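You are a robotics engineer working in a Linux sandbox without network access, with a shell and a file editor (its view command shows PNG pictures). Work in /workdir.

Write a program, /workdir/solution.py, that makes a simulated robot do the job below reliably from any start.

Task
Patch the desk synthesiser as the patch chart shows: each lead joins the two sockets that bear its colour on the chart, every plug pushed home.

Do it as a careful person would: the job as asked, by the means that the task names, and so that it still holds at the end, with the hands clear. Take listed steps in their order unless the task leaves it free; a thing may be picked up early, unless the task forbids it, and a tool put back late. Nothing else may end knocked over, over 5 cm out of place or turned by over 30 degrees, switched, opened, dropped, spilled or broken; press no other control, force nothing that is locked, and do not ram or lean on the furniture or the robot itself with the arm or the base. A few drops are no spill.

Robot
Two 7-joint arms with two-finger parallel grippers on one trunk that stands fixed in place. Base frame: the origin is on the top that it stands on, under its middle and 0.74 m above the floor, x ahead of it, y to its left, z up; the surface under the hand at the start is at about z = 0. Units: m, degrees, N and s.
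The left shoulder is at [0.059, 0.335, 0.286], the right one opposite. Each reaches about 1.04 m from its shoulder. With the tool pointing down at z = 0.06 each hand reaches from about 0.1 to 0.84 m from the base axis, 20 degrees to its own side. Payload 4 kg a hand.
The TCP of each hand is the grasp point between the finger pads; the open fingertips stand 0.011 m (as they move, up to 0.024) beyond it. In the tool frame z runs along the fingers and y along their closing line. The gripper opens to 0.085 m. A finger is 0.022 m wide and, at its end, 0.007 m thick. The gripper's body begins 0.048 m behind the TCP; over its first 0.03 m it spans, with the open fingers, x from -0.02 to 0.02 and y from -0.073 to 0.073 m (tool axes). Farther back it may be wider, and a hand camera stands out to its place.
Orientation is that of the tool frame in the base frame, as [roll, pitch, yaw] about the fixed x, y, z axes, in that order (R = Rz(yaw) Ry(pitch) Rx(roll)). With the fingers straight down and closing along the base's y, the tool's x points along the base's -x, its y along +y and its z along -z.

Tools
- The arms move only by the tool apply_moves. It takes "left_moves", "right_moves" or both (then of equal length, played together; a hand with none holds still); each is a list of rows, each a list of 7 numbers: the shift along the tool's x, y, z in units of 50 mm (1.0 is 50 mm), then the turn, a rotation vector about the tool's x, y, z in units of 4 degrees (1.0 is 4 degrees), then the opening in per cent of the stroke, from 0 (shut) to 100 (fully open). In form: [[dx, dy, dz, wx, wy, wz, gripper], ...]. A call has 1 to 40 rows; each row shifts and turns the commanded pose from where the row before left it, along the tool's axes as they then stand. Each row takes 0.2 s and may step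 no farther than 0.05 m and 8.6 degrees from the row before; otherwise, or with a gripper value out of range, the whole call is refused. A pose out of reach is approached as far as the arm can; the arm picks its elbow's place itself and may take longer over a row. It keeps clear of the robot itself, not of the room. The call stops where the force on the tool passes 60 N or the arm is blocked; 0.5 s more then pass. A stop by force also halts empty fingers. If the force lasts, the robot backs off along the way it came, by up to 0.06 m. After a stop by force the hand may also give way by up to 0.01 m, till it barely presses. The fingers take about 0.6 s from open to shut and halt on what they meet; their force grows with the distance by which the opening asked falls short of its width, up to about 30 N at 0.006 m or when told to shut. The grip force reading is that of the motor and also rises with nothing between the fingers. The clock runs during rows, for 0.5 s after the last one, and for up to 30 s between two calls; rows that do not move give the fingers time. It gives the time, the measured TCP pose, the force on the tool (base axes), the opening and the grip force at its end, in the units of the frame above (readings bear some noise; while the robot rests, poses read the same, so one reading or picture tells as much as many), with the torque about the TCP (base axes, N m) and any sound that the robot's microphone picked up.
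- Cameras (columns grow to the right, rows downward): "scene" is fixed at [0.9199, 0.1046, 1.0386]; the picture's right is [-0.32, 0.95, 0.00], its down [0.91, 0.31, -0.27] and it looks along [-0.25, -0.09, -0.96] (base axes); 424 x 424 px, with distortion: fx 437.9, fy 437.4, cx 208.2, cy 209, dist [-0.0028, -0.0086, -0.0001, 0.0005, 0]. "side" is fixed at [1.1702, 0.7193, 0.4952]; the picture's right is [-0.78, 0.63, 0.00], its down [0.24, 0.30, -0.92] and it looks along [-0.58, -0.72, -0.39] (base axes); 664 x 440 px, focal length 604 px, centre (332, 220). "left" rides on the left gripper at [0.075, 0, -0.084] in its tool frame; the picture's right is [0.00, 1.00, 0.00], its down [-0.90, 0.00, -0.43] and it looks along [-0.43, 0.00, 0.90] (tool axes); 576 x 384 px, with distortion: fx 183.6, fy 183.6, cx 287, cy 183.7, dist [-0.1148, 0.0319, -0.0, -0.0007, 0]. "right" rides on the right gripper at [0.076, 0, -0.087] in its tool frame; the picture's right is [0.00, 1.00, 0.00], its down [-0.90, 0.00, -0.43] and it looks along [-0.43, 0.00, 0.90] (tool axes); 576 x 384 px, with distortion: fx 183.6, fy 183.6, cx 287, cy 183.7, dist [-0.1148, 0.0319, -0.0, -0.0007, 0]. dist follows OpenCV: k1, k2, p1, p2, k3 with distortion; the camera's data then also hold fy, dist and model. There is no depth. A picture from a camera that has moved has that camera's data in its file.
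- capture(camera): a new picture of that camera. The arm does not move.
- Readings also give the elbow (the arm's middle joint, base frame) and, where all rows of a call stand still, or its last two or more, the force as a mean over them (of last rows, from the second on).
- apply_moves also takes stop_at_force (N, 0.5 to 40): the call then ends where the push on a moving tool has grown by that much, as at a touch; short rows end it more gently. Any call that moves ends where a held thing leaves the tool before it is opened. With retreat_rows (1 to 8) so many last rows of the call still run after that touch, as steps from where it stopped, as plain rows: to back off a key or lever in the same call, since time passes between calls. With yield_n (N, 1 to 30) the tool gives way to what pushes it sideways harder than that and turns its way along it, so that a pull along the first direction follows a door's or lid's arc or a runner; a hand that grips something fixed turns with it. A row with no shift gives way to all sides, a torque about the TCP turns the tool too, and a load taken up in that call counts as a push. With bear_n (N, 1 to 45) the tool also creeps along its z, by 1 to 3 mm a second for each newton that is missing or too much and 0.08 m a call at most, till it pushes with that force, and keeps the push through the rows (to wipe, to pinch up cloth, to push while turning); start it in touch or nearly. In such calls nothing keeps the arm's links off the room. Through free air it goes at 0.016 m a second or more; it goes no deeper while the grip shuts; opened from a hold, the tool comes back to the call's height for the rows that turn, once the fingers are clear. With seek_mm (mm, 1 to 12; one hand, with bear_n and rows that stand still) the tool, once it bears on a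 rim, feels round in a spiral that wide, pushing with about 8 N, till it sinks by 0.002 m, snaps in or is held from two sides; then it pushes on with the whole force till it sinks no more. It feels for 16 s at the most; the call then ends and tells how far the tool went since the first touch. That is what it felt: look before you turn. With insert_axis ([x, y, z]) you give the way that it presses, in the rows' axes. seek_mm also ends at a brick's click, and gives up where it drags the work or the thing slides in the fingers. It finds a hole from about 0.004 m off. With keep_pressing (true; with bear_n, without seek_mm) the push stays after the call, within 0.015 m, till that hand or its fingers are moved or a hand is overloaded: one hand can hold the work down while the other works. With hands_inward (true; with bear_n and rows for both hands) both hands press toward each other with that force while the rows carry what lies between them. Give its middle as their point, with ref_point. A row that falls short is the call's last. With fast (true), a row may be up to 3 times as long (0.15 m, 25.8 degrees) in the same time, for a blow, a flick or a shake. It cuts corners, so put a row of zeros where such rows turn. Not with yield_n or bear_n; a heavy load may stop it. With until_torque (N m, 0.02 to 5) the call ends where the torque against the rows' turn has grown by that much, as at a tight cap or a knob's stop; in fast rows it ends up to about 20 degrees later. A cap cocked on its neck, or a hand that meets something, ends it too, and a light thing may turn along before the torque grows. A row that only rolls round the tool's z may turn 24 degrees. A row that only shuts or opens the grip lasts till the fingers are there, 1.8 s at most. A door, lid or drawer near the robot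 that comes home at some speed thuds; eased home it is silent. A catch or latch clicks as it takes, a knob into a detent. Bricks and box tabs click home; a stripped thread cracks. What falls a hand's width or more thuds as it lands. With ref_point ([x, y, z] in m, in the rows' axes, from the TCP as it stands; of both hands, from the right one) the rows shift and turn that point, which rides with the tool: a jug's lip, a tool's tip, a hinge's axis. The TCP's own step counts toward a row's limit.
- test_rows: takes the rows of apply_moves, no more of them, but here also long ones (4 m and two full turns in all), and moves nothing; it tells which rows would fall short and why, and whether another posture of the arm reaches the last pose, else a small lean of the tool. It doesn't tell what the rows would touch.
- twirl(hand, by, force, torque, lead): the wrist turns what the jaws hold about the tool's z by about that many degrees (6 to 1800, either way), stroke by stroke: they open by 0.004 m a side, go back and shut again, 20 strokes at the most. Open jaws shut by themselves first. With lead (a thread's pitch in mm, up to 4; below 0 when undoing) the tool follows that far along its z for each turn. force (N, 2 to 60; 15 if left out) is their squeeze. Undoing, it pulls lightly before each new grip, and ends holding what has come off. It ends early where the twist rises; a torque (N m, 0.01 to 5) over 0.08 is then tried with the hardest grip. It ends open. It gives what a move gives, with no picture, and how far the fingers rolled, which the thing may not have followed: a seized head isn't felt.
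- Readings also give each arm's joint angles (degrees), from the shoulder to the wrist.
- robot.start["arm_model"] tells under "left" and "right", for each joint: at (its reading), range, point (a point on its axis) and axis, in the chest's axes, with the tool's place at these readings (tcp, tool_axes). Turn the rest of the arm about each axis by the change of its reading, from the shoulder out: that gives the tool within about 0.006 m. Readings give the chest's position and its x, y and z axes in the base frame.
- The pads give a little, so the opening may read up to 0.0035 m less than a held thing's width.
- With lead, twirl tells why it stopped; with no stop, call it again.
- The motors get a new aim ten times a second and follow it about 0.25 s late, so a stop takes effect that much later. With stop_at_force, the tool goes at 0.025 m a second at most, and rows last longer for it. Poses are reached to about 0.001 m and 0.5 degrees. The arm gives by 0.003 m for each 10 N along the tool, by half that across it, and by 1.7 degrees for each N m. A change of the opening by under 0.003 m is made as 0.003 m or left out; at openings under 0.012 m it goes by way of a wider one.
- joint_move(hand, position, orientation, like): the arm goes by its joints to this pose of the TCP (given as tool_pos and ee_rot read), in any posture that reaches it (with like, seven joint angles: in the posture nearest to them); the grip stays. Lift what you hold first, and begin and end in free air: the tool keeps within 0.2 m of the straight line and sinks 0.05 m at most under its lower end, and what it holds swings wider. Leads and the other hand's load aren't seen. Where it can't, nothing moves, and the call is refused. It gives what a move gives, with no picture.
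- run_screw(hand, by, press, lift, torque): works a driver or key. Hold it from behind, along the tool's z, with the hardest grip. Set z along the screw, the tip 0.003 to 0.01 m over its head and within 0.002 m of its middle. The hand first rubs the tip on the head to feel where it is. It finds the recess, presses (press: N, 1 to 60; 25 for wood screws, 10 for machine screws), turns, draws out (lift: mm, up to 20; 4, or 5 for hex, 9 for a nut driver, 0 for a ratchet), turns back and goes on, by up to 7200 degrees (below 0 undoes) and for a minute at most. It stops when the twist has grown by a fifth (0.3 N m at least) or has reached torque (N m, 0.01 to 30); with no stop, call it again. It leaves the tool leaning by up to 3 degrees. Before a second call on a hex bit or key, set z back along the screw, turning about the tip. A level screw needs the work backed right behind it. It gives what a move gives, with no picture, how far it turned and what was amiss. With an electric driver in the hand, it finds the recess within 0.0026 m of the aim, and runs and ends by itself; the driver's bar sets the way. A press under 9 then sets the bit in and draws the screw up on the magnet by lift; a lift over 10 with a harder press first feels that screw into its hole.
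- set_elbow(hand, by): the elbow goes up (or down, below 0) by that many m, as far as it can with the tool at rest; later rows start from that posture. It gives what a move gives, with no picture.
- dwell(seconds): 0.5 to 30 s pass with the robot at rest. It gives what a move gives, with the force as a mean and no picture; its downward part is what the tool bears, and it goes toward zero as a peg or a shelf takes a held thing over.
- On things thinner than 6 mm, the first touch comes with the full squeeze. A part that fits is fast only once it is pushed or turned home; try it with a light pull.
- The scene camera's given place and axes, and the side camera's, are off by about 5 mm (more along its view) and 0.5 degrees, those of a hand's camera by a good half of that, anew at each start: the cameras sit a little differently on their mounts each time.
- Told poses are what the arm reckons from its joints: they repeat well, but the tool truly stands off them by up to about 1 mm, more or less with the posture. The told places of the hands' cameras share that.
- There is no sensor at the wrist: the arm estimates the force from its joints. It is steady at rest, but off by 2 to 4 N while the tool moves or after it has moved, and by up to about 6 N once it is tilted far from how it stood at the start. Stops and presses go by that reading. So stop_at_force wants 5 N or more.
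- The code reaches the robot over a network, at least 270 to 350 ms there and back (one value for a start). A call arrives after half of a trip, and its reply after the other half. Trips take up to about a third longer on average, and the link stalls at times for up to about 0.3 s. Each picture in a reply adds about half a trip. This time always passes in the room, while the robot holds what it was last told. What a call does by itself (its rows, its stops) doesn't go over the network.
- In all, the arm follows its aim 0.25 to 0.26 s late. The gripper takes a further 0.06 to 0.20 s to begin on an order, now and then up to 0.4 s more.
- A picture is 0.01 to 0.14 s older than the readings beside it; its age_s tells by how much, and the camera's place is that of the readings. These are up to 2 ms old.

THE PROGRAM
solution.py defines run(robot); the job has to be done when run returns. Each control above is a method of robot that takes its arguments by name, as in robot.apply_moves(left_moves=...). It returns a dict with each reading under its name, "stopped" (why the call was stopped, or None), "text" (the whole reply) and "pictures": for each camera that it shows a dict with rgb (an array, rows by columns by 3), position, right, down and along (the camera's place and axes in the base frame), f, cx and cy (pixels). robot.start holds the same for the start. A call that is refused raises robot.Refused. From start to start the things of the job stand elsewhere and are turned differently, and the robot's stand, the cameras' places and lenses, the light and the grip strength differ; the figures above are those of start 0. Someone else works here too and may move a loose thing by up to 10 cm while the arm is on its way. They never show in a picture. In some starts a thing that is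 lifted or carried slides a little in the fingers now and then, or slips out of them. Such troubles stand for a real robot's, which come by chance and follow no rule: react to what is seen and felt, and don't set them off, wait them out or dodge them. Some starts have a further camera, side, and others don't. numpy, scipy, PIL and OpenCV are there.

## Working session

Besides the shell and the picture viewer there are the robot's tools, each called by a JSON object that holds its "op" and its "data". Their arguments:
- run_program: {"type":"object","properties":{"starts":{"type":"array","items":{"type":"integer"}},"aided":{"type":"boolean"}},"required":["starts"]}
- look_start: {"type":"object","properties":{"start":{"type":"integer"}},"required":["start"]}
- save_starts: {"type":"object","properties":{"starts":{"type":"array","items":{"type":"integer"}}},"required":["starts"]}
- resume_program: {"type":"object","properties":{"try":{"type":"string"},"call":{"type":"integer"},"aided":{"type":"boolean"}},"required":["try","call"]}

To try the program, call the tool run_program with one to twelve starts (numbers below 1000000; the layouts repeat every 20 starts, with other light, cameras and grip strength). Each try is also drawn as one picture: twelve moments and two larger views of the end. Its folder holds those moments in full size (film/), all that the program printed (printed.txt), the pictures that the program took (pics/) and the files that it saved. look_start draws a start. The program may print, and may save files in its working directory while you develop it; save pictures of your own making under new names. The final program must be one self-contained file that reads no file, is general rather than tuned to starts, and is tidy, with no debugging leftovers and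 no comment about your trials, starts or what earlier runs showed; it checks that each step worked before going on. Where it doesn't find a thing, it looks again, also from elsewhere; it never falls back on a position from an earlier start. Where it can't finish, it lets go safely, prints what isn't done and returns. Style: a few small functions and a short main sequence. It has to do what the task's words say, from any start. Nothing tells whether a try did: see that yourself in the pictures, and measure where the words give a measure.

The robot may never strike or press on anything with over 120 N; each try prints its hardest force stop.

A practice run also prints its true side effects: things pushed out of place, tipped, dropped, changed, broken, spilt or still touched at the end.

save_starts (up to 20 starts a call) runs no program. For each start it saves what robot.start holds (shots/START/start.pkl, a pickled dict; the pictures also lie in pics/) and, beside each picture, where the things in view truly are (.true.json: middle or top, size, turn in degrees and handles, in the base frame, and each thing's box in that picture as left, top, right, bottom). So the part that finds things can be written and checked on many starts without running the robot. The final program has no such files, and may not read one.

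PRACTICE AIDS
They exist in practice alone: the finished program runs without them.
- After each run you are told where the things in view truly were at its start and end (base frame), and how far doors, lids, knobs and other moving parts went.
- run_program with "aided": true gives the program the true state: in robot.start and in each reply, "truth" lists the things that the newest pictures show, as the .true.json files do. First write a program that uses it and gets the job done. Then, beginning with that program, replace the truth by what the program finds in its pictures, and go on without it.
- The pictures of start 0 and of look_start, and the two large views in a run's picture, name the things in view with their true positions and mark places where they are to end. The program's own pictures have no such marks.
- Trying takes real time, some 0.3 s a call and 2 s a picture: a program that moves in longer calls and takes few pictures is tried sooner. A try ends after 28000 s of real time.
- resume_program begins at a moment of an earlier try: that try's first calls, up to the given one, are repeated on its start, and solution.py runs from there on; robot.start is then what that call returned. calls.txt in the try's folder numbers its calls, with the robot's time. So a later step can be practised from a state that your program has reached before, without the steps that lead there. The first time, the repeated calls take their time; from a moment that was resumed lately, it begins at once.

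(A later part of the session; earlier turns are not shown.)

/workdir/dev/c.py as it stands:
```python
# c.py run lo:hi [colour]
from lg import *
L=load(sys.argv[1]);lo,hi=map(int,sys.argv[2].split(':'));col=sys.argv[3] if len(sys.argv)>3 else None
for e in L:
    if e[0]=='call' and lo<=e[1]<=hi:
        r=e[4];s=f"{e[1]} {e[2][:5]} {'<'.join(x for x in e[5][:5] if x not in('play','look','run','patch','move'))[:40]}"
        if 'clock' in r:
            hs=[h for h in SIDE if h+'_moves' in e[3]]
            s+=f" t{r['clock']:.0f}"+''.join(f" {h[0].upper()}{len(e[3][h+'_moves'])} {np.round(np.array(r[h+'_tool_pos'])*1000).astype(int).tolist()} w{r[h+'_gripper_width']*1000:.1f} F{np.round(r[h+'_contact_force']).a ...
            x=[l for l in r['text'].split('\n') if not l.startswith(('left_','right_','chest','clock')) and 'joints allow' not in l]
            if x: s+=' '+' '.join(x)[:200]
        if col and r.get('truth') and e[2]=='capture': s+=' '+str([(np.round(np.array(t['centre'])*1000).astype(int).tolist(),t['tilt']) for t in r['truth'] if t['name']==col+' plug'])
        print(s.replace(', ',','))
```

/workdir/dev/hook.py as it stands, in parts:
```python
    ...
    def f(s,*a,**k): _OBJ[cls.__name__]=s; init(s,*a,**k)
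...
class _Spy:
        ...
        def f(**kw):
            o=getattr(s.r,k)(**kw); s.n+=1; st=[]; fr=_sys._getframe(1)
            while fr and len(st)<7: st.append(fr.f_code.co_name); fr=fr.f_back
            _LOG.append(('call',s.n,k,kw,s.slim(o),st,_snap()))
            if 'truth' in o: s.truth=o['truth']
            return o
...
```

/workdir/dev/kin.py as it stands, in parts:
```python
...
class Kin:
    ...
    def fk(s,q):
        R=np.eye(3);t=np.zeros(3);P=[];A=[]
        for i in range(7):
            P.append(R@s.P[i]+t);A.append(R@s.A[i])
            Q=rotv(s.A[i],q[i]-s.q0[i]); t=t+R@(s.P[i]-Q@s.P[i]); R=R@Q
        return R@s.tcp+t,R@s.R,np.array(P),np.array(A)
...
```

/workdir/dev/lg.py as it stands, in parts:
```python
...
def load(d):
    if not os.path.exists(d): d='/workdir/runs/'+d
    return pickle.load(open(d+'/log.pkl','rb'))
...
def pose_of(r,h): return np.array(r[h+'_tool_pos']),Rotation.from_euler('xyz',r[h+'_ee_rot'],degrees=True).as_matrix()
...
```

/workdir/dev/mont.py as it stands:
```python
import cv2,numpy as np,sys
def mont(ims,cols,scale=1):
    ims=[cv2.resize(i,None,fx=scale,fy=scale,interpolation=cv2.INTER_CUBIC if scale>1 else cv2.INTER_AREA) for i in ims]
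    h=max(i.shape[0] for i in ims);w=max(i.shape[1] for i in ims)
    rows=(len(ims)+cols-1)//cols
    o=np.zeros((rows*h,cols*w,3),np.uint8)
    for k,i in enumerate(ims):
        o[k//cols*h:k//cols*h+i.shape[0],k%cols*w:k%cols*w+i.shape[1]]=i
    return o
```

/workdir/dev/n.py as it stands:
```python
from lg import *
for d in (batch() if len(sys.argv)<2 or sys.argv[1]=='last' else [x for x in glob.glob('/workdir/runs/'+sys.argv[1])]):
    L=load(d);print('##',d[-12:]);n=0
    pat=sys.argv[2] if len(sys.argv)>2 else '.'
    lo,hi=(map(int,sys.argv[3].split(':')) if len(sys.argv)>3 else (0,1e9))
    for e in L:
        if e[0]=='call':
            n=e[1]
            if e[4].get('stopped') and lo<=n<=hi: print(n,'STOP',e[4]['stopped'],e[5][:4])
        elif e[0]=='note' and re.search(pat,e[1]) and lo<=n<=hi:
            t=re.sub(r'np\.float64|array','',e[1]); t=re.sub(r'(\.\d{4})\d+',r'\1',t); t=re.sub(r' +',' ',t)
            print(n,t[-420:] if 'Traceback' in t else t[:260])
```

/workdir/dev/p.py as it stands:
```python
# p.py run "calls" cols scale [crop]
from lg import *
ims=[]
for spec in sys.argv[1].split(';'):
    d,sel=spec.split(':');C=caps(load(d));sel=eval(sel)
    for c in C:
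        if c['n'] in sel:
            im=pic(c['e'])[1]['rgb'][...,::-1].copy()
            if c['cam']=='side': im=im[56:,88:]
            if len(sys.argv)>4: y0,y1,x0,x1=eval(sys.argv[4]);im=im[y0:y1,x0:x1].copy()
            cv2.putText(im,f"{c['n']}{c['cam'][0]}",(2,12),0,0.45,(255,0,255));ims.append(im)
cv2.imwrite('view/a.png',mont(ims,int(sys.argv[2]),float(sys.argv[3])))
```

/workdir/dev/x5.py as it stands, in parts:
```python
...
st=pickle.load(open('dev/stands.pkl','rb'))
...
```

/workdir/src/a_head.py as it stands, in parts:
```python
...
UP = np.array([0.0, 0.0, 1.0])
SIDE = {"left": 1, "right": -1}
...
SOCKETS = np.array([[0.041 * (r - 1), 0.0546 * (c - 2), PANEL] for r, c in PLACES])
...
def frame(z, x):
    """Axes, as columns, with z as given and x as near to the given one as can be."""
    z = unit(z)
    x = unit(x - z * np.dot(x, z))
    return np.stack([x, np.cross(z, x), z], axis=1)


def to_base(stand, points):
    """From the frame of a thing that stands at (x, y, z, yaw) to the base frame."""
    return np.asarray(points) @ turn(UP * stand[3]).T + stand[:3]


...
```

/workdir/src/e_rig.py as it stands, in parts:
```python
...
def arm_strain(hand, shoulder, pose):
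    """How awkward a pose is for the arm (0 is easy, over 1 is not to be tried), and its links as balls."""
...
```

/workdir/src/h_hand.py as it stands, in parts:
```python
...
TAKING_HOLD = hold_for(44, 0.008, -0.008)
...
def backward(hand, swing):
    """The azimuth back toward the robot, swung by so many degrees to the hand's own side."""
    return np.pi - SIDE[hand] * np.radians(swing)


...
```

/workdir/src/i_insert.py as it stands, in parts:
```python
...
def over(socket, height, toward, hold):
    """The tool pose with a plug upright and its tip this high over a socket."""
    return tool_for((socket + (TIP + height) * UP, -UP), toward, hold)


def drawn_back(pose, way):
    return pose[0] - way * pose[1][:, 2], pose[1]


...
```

View /workdir/view/a.png

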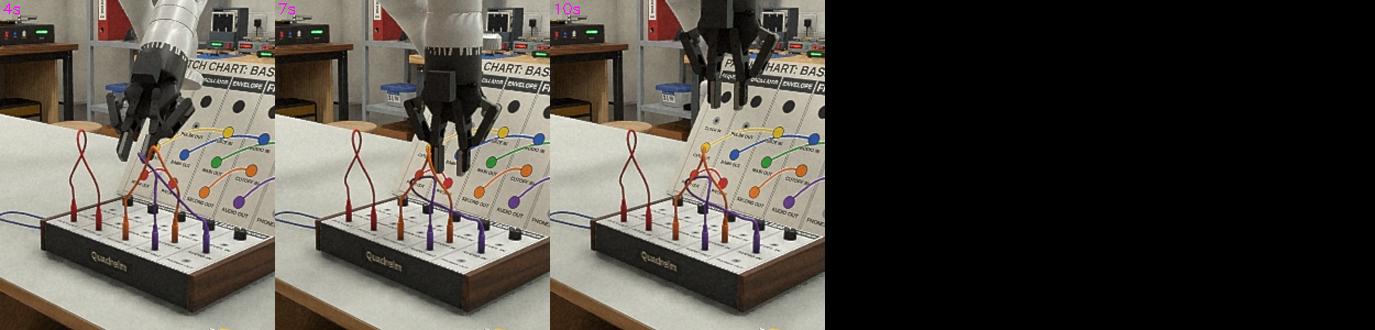

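```bash
cd /workdir; cat > dev/y2.py <<'E'
from lg import *
from kin import *
s=pickle.load(open('shots/6/start.pkl','rb'));K=Kin(s,'left');sh=K.P[1]
def qs(pose,sw,hand='left'):
    upper,fore=0.421,0.314
    wrist=pose[0]-0.31*pose[1][:,2];span=np.linalg.norm(wrist-sh)
    top,_,line=frame(wrist-sh,UP).T
    along=np.clip((upper**2-fore**2+span**2)/(2*span),-upper,upper)
    out=np.cos(sw)*top+SIDE[hand]*np.sin(sw)*np.cross(top,line)
    elbow=sh+along*line+np.sqrt(upper**2-along**2)*out
    def res(q):
        p,R,P,A=K.fk(q);return np.r_[p-pose[0],0.3*Rotation.from_matrix(R@pose[1].T).as_rotvec(),0.05*(P[3]-elbow)]
    best=None
    for q0 in([-40,25,-30,120,60,40,120],[-20,60,-110,120,90,90,150],[20,30,30,120,120,40,120]):
        r=least_squares(res,np.radians(q0),bounds=(np.radians([-175,0,-200,0,-250,0,-100]),np.radians([175,180,200,179,250,180,330])))
        if best is None or r.cost<best.cost-1e-7:best=r
    return span,np.degrees(best.x).round().astype(int).tolist()
synth=np.array([0.51,0.07,0,-0.05])
sock=to_base(synth,SOCKETS[4])
for swing in(-30,-15,0,20,40,50,60,75):
    pose=over(sock,0.015,synth[3]+backward('left',swing),TAKING_HOLD)
    for way in(0.07,0):
        p=drawn_back(pose,way)
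        print(swing,way,round(arm_strain('left',sh,p)[0],2),round(qs(p,0)[0],3),*[qs(p,np.radians(sw))[1] for sw in(0,25,50)])
E
python3 dev/y2.py | sed 's/, /,/g'
```

```text
-30 0.07 0.05 0.341 [61,26,2,128,68,47,37] [26,34,-45,127,77,71,28] [13,50,-72,126,83,95,23]
-30 0 0.09 0.337 [52,34,2,129,84,42,25] [23,41,-38,128,90,67,23] [9,56,-64,127,94,91,23]
-15 0.07 1.17 0.273 [58,21,2,140,91,39,28] [18,30,-50,139,91,64,28] [6,48,-76,139,91,89,28]
-15 0 0.98 0.281 [48,32,2,139,113,39,12] [18,39,-39,138,106,62,22] [3,55,-66,137,105,87,29]
0 0.07 3.18 0.217 [47,17,3,150,127,35,14] [3,27,-55,149,111,56,30] [-7,44,-80,149,104,80,37]
0 0 2.36 0.237 [38,31,2,147,146,42,1] [8,38,-40,146,127,59,24] [-6,54,-66,145,120,80,38]
20 0.07 4.54 0.19 [16,15,3,155,192,35,-4] [-29,25,-57,154,153,38,35] [-38,42,-81,154,128,54,59]
20 0 3.23 0.216 [18,31,2,150,188,45,-1] [-12,38,-40,149,160,48,32] [-26,54,-66,149,140,61,57]
40 0.07 2.5 0.234 [-12,18,-1,147,250,37,-21] [-52,28,-53,145,219,17,11] [-63,46,-79,145,134,20,96]
40 0 1.91 0.249 [-1,31,2,144,230,41,-6] [-31,39,-40,143,196,27,31] [-46,54,-66,142,149,31,83]
50 0.07 1.2 0.273 [-63,40,-66,139,250,3,-7] [-55,31,-50,138,-87,16,330] [-67,48,-76,138,88,9,156]
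50 0 0.99 0.28 [-8,32,0,138,250,40,-13] [-36,40,-39,137,228,19,12] [-51,55,-66,137,141,17,103]
60 0.07 0.43 0.318 [-18,24,2,131,-73,47,326] [-54,33,-46,130,-54,24,307] [-67,50,-73,130,22,15,232]
60 0 0.29 0.317 [-39,41,-40,129,-79,17,330] [-45,46,-49,130,-78,9,330] [-53,56,-65,130,82,7,173]
75 0.07 0.27 0.388 [-19,30,1,118,-57,56,321] [-48,38,-41,117,-34,39,299] [-62,53,-68,117,8,33,259]
75 0 0.12 0.376 [-11,37,1,121,-69,49,329] [-37,44,-36,120,-45,29,309] [-52,58,-63,119,14,21,252]
```

```bash
cd /workdir; python3 dev/c.py 024_start39 684:720 none q | cut -c1-300;  python3 dev/n.py 024_start39 'spot|dangling|take|best|pinch' 660:730; python3 dev/p.py "024_start39:range(660,730)" 4 0.6
```

```text
684 apply travel<let_dangle<hand_over t1582 R4 [503,170,251] w42.5 F[-2,2,1] q[17,42,-56,85,58,43,141]
685 apply find_dangling<hand_over<take_both t1584 R4 [503,169,250] w42.5 F[-1,2,0] q[17,42,-55,86,58,42,140]
686 captu find_dangling<hand_over<take_both
687 apply find_dangling<hand_over<take_both t1587 R5 [399,216,240] w42.5 F[-2,0,0] q[31,38,-50,91,62,42,123]
688 captu find_dangling<hand_over<take_both
689 apply hand_over<take_both t1592 R8 [453,200,198] w42.5 F[-2,-1,1] q[26,54,-46,121,162,66,44]
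690 captu hand_over<take_both<persist
691 apply hand_over<take_both t1596 R7 [474,235,206] w42.5 F[-2,-1,-1] q[45,42,-30,91,86,39,108]
692 captu hand_over<take_both<persist
693 apply grip<close_on_plug<hand_over<take_both t1598 R1 [475,235,205] w9.7 F[-3,0,-1] q[44,42,-30,91,86,38,108]
694 apply side_by_side<hand_over<take_both t1603 L14 [444,335,270] w9.4 F[-1,-2,-1] q[-88,49,-111,127,56,44,162] R14 [444,205,271] w9.7 F[-1,2,-1] q[41,35,-38,84,61,50,107]
695 apply side_by_side<let_dangle<hand_over t1605 L4 [445,335,270] w9.4 F[-1,-3,-1] q[-88,49,-111,127,56,44,162] R4 [444,205,269] w9.7 F[-1,1,0] q[40,35,-38,85,62,49,107]
696 apply side_by_side<let_dangle<hand_over t1612 L28 [441,-185,268] w9.4 F[-1,-2,-1] q[30,38,-54,89,72,56,101] R28 [445,-315,271] w9.7 F[-1,0,0] q[-85,46,-111,127,56,42,159]
697 apply let_dangle<hand_over<take_both t1615 L9 [445,-249,190] w9.4 F[-2,-3,1] q[29,48,-52,90,85,39,109] R9 [375,-272,390] w9.7 F[-1,0,-3] q[-68,24,-108,94,25,89,157]
698 apply grip<let_dangle<hand_over<take_both t1617 L1 [445,-249,191] w42.8 F[-2,-3,-1] q[29,48,-52,90,85,39,109]
699 apply let_dangle<hand_over<take_both t1618 L4 [407,-206,229] w42.8 F[-1,-3,0] q[26,40,-56,99,82,39,106]
700 dwell wait<let_dangle<hand_over<take_both t1622
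701 apply find_dangling<hand_over<take_both t1624 L5 [503,-148,251] w42.8 F[-3,-2,-1] q[10,45,-66,88,66,46,136]
702 captu find_dangling<hand_over<take_both
703 apply find_dangling<hand_over<take_both t1627 L5 [400,-197,240] w42.8 F[-2,-2,-2] q[24,40,-60,94,70,47,119]
704 captu find_dangling<hand_over<take_both
705 apply find_dangling<hand_over<take_both t1630 L4 [434,-128,200] w42.8 F[-1,-2,0] q[13,40,-59,105,76,37,116]
706 captu find_dangling<hand_over<take_both
707 apply hand_over<take_both t1636 L15 [373,-171,174] w42.8 F[0,-2,0] q[42,69,-34,133,172,109,19] the left forearm leant on something,up to 117 N hardest press of base,trunk or arm so far: 109 N stops so far: 1 stopped in row 13 (left hand): the arm was blocked (forearm on something outside); th
708 apply grip<back_off<persist t1637 L1 [373,-171,173] w42.8 F[0,-1,0] q[42,69,-34,133,172,109,18] the left forearm leant on something,up to 6 N hardest press of base,trunk or arm so far: 109 N stops so far: 1
709 apply travel<park<let_dangle t1640 L6 [372,-172,340] w42.8 F[-1,-3,-1] q[36,37,-45,134,156,81,19] the left forearm leant on something,up to 5 N hardest press of base,trunk or arm so far: 109 N stops so far: 1
710 apply travel<park<let_dangle t1649 L40 [482,501,340] w42.8 F[-1,-3,0] q[-163,-37,-99,75,143,-97,-29] hardest press of base,trunk or arm so far: 109 N stops so far: 1
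711 apply travel<park<let_dangle t1651 L4 [480,500,320] w42.8 F[-2,-2,-2] q[-162,-38,-99,78,142,-94,-28] hardest press of base,trunk or arm so far: 109 N stops so far: 1
712 joint unwind<settle_arm<park<let_dangle<hand_o t1666 hardest press of base,trunk or arm so far: 109 N stops so far: 1
713 apply travel<let_dangle<hand_over t1674 L32 [505,-149,272] w42.8 F[0,-3,-2] q[17,36,-49,86,46,38,149] hardest press of base,trunk or arm so far: 109 N stops so far: 1
714 apply travel<let_dangle<hand_over t1675 L4 [504,-148,250] w42.8 F[0,-2,0] q[18,37,-47,88,47,36,147] hardest press of base,trunk or arm so far: 109 N stops so far: 1
715 apply find_dangling<hand_over<take_both t1677 L4 [503,-149,250] w42.8 F[-1,-2,-1] q[18,37,-47,89,48,36,147] hardest press of base,trunk or arm so far: 109 N stops so far: 1
716 captu find_dangling<hand_over<take_both
717 apply find_dangling<hand_over<take_both t1680 L5 [400,-197,242] w42.8 F[-1,-1,0] q[34,32,-40,94,53,35,129] hardest press of base,trunk or arm so far: 109 N stops so far: 1
718 captu find_dangling<hand_over<take_both
719 apply hand_over<take_both t1685 L12 [358,-208,184] w42.8 F[-3,-3,-3] q[76,44,-12,109,104,62,82] the left wrist leant on something,up to 61 N hardest press of base,trunk or arm so far: 109 N stops so far: 2 stopped in row 12 (left hand): the arm was blocked (hand on something outside); the comm
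720 apply grip<back_off<persist t1686 L1 [358,-208,185] w42.8 F[-3,-3,-3] q[76,44,-12,109,104,62,82] the left wrist leant on something,up to 10 N hardest press of base,trunk or arm so far: 109 N stops so far: 2
## /024_start39
671 best purple 1.2 2
674 pinch purple left [0.4868, 0.2541, 0.005] [0.3474, 0.9377, -0.0003] [18] -90 0.001
681 spot left 0.4 (0, 4)
688 dangling 0.7245 [0.045, -0.03, 0.024]
688 take right [0.4879, 0.2398, 0.1895] [0.3425, 0.332, -0.8789] [20, 12]
690 take right [0.489, 0.2446, 0.189] [0.2174, -0.1946, -0.9565] [24, 7, 21]
694 spot right 1.0031 (0, 1)
704 dangling 0.4832 [-0.072, 0.057, 0.027]
706 dangling 0.6204 [-0.051, 0.027, -0.009]
706 take left [0.3925, -0.2217, 0.1538] [0.4213, -0.6889, -0.5899] [13, 15]
707 STOP stopped in row 13 (left hand): the arm was blocked (forearm on something outside); the commanded pose is now the measured one ['play', 'move', 'hand_over', 'take_both']
708 spot right 1.0031 (0, 1)
718 dangling 0.7807 [-0.051, 0.009, -0.018]
718 take left [0.392, -0.2365, 0.1487] [0.6387, 0.344, -0.6883] [21, 15]
719 STOP stopped in row 12 (left hand): the arm was blocked (hand on something outside); the commanded pose is now the measured one ['play', 'move', 'hand_over', 'take_both']
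720 spot right 1.0031 (0, 1)
730 dangling 0.7777 [-0.051, 0.015, -0.015]
730 take left [0.3916, -0.2351, 0.1501] [0.637, 0.2304, -0.7356] [16, 10]
```

View /workdir/view/a.png

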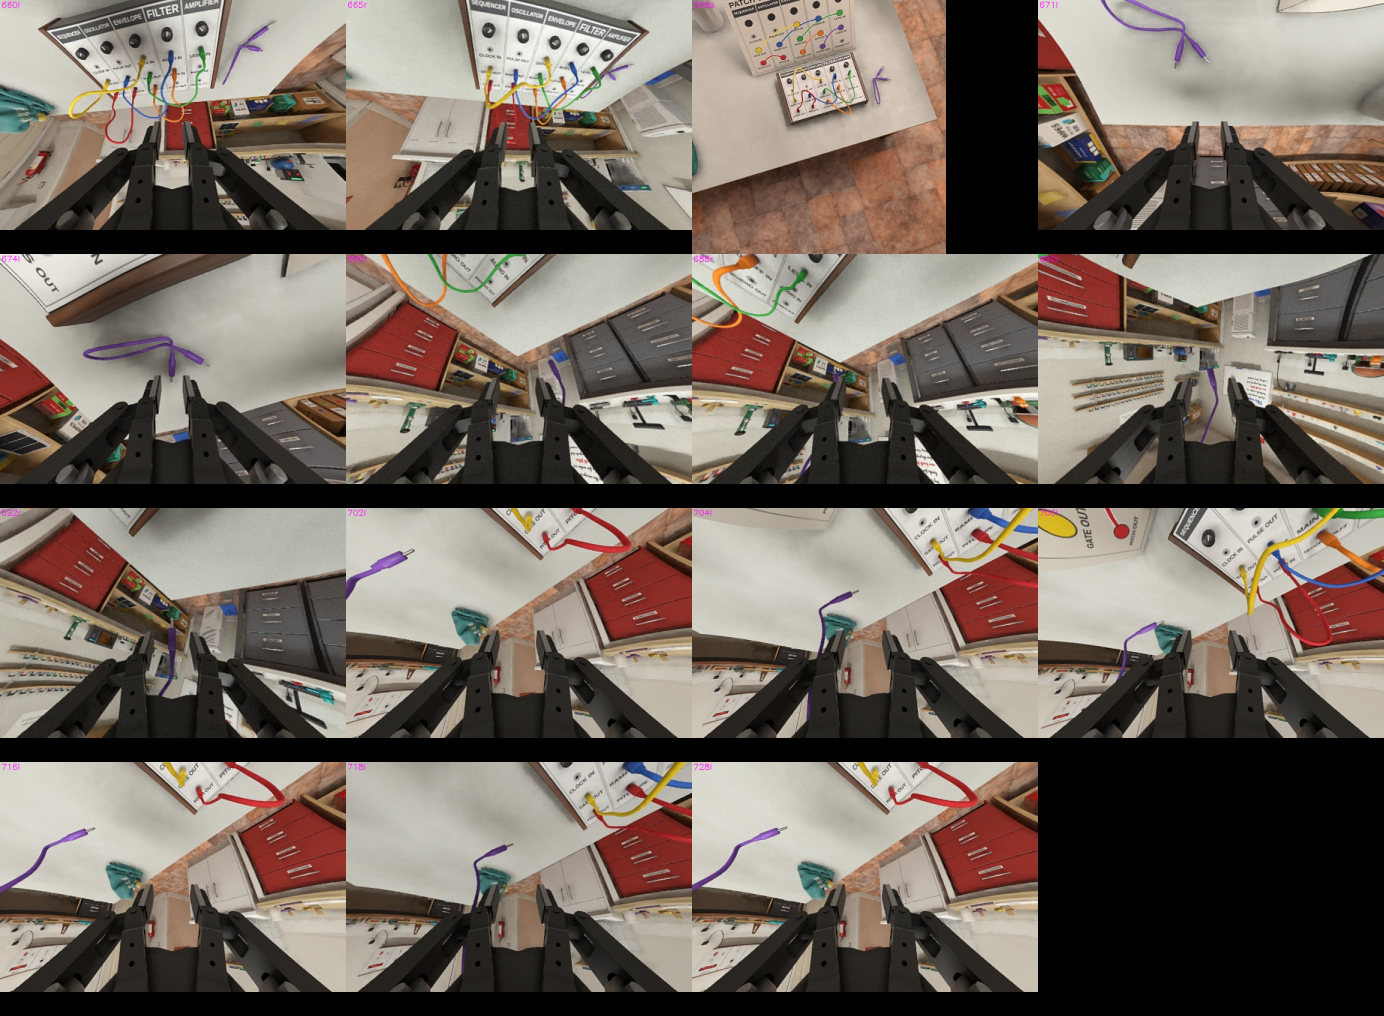

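```bash
cd /workdir; cat > dev/y3.py <<'E'
from lg import *
rows=[]
for d in ['021_start0','021_start2','021_start7','024_start39','025_start26','025_start35','025_start38']:
    L=load(d);st=L[0][1];sh={h:np.add(st["arm_model"][h]["point"][1], st["chest position"]) for h in SIDE}
    for e in L:
        if e[0]=='call' and e[2]=='apply_moves' and 'nudge' not in e[5] and 'grip' not in e[5]:
            for h in SIDE:
                if h+'_moves' in e[3]:
                    r=e[4];pose=pose_of(r,h);q=r[h+'_joint angles'];el=np.array(r[h+'_elbow'])
                    wrist=pose[0]-0.31*pose[1][:,2];top,_,line=frame(wrist-sh[h],UP).T
                    sw=np.arctan2(SIDE[h]*(el-sh[h])@np.cross(top,line),(el-sh[h])@top)
                    out=np.cos(sw)*top+SIDE[h]*np.sin(sw)*np.cross(top,line)
                    fa=frame(wrist-el,-out);bend,back=pose[1][:,2]@fa,-fa[:,2]@pose[1]
                    tw=np.degrees(np.arctan2(SIDE[h]*bend[1],bend[0]));roll=180-np.degrees(np.arctan2(SIDE[h]*back[1],back[0]))%360
                    rows.append(dict(d=d,n=e[1],h=h,pose=pose,sh=sh[h],q=q,sw=np.degrees(sw),tw=tw,roll=roll,span=np.linalg.norm(wrist-sh[h]),st=[x for x in e[5] if x not in('play','move','_p','travel')][0],short='out of reach' in r['text']))
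pickle.dump(rows,open('dev/poses.pkl','wb'))
Q=np.array([r['q'] for r in rows]);print(len(rows))
print('tw-q5',np.percentile([r['tw']-r['q'][4] for r in rows],[1,10,50,90,99]),'tw+q5',np.percentile([r['tw']+r['q'][4] for r in rows],[1,10,50,90,99]))
print('roll-q7',np.percentile([r['roll']-r['q'][6] for r in rows],[1,10,50,90,99]))
for k in sorted({r['st'] for r in rows}):
    R=[r for r in rows if r['st']==k];f=lambda v:np.percentile(v,[0,10,50,90,100]).round().astype(int).tolist()
    print(k,len(R),'sw',f([r['sw'] for r in R]),'q5',f([r['q'][4] for r in R]),'q6',f([r['q'][5] for r in R]),'q7',f([r['q'][6] for r in R]),'q4',f([r['q'][3] for r in R])[2:])
E
python3 dev/y3.py | sed 's/, /,/g'; cat dev/x5.py
```

```text
2064
tw-q5 [-183.3874 -179.7548   -0.7174    1.1115    5.8513] tw+q5 [-102.6528    0.9371  120.0145  212.9901  262.0673]
roll-q7 [-182.2815 -177.1151   -0.8327    0.5011  179.6192]
back_off 33 sw [-32,28,59,141,148] q5 [-14,79,90,106,125] q6 [-17,18,83,102,108] q7 [40,47,120,174,175] q4 [118,123,128]
calibrate 70 sw [-7,10,22,34,42] q5 [-11,10,38,84,108] q6 [3,23,57,70,80] q7 [26,66,94,122,137] q4 [89,112,122]
come_over 138 sw [-42,-17,32,69,159] q5 [-11,70,95,117,174] q6 [-63,-17,38,81,118] q7 [31,45,79,152,176] q4 [120,126,130]
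find_dangling 99 sw [-41,14,38,57,81] q5 [26,46,65,91,156] q6 [-52,29,44,59,73] q7 [21,112,132,149,169] q4 [90,97,113]
hand_over 92 sw [-34,-18,30,55,78] q5 [36,58,102,126,172] q6 [-28,-17,31,60,109] q7 [19,66,87,119,131] q4 [101,111,133]
inspect 226 sw [-34,-13,34,71,157] q5 [26,60,92,110,152] q6 [-38,-13,42,73,118] q7 [35,54,97,130,175] q4 [117,128,132]
let_dangle 154 sw [-40,8,40,67,133] q5 [4,25,48,94,176] q6 [-90,28,50,96,115] q7 [-22,108,143,159,176] q4 [87,95,118]
let_go 99 sw [-34,-18,29,69,111] q5 [-7,63,94,125,146] q6 [-62,-44,43,75,88] q7 [36,45,91,157,175] q4 [116,126,133]
look_down 77 sw [-71,-37,18,52,65] q5 [-44,2,22,62,147] q6 [-91,37,51,80,110] q7 [-73,31,67,94,140] q4 [103,121,130]
park 263 sw [-63,-25,24,71,111] q5 [-30,10,55,140,175] q6 [-98,-60,72,95,110] q7 [-59,20,94,144,176] q4 [84,117,134]
pinch 263 sw [-51,-29,45,77,96] q5 [-68,-38,14,83,162] q6 [-108,-54,55,93,107] q7 [-90,-19,97,136,171] q4 [89,115,132]
pull_out 2 sw [52,52,52,52,52] q5 [101,101,103,105,106] q6 [82,82,82,83,83] q7 [41,41,41,42,42] q4 [127,128,129]
push_home 35 sw [-40,-26,45,68,89] q5 [-6,64,110,125,146] q6 [-59,-13,22,74,81] q7 [32,41,80,143,151] q4 [118,126,130]
review 63 sw [-47,10,46,83,93] q5 [32,46,79,96,138] q6 [-42,14,52,75,90] q7 [4,74,124,148,164] q4 [112,122,126]
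set_aside 3 sw [38,43,66,70,71] q5 [65,68,78,80,80] q6 [41,47,70,71,71] q7 [110,111,117,124,125] q4 [121,121,121]
side_by_side 226 sw [-56,0,42,79,134] q5 [10,48,69,94,152] q6 [-51,16,47,72,98] q7 [1,96,119,158,174] q4 [111,127,132]
slide_in 30 sw [-29,-6,29,57,108] q5 [72,87,102,117,143] q6 [-54,-42,28,62,80] q7 [33,40,105,147,170] q4 [117,123,127]
survey 28 sw [-4,6,15,39,54] q5 [-4,4,12,30,36] q6 [77,78,82,88,95] q7 [98,101,128,146,165] q4 [82,89,92]
take_aim 163 sw [-50,-28,42,68,158] q5 [-11,61,109,132,156] q6 [-67,-27,33,83,118] q7 [20,33,79,152,175] q4 [121,127,132]
from lg import *
import lg,time
st=pickle.load(open('dev/stands.pkl','rb'))
class R: pass
P={'purple':[9,13],'red':[10,11],'orange':[8,12],'green':[4,7],'blue':[3,6],'yellow':[2,5]}
class Fake(Rig):
    def pose(s,h): return s.P[h] if hasattr(s,'P') else Rig.pose(s,h)
    def move(s,g,speed=0): s.P.update(g)
    def look(s,c): return None
G=inspect.__globals__
G['measure_hold']=lambda *a: True; G['follow_synth']=lambda *a: None; G['settle_arm']=lambda *a: None
for s in eval(sys.argv[1]):
    r=R();r.start=pickle.load(open(f'shots/{s}/start.pkl','rb'));rig=Fake(r);rig.P={h:rest_pose(h) for h in SIDE};desk=Desk(*st[s]);desk.patches=P;desk.stands={h:desk.synth for h in SIDE};out=[]
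    G['note']=lambda *a: out.append(f"{a[1]:.1f}/{a[2]}")
    t=time.time()
    for col in working_order(P):
        so=sockets_of(desk,col);rig.held={h:TAKING_HOLD for h in SIDE};rig.opening={h:0 for h in SIDE};out.append('|'+col[0])
        for h in so: inspect(rig,desk,h,col,so[h])
        for h in list(so)[::-1]:
            come_over(rig,desk,h,so[h],rig.held[h],0.015);rig.held[h]=None;rig.P[h]=(rig.P[h][0]+0.1*UP,rig.P[h][1]);desk.seated.add(so[h])
    print(s,' '.join(out),round(time.time()-t))
if len(sys.argv)>2:
    desk.seated=set(range(15))-{0,1,14,2,5}
    for sw in (-15,0,10,20,30,40,50,60,75):
        pose=over(socket_place(desk,'left',2),0.015,azimuth(desk,'left',sw),TAKING_HOLD);o=[]
        for way in (RUN_UP,-0.015):
            strain,balls=body(rig,'left',drawn_back(pose,way),0);g=desk.gaps(balls[:,:3]);k=np.argmin(g-balls[:,3]*1.7)
            o.append((round(strain,2),round(crowding(g,balls[:,3]),2),int(k),round(1000*(g-balls[:,3])[k])))
        print(sw,o)
```

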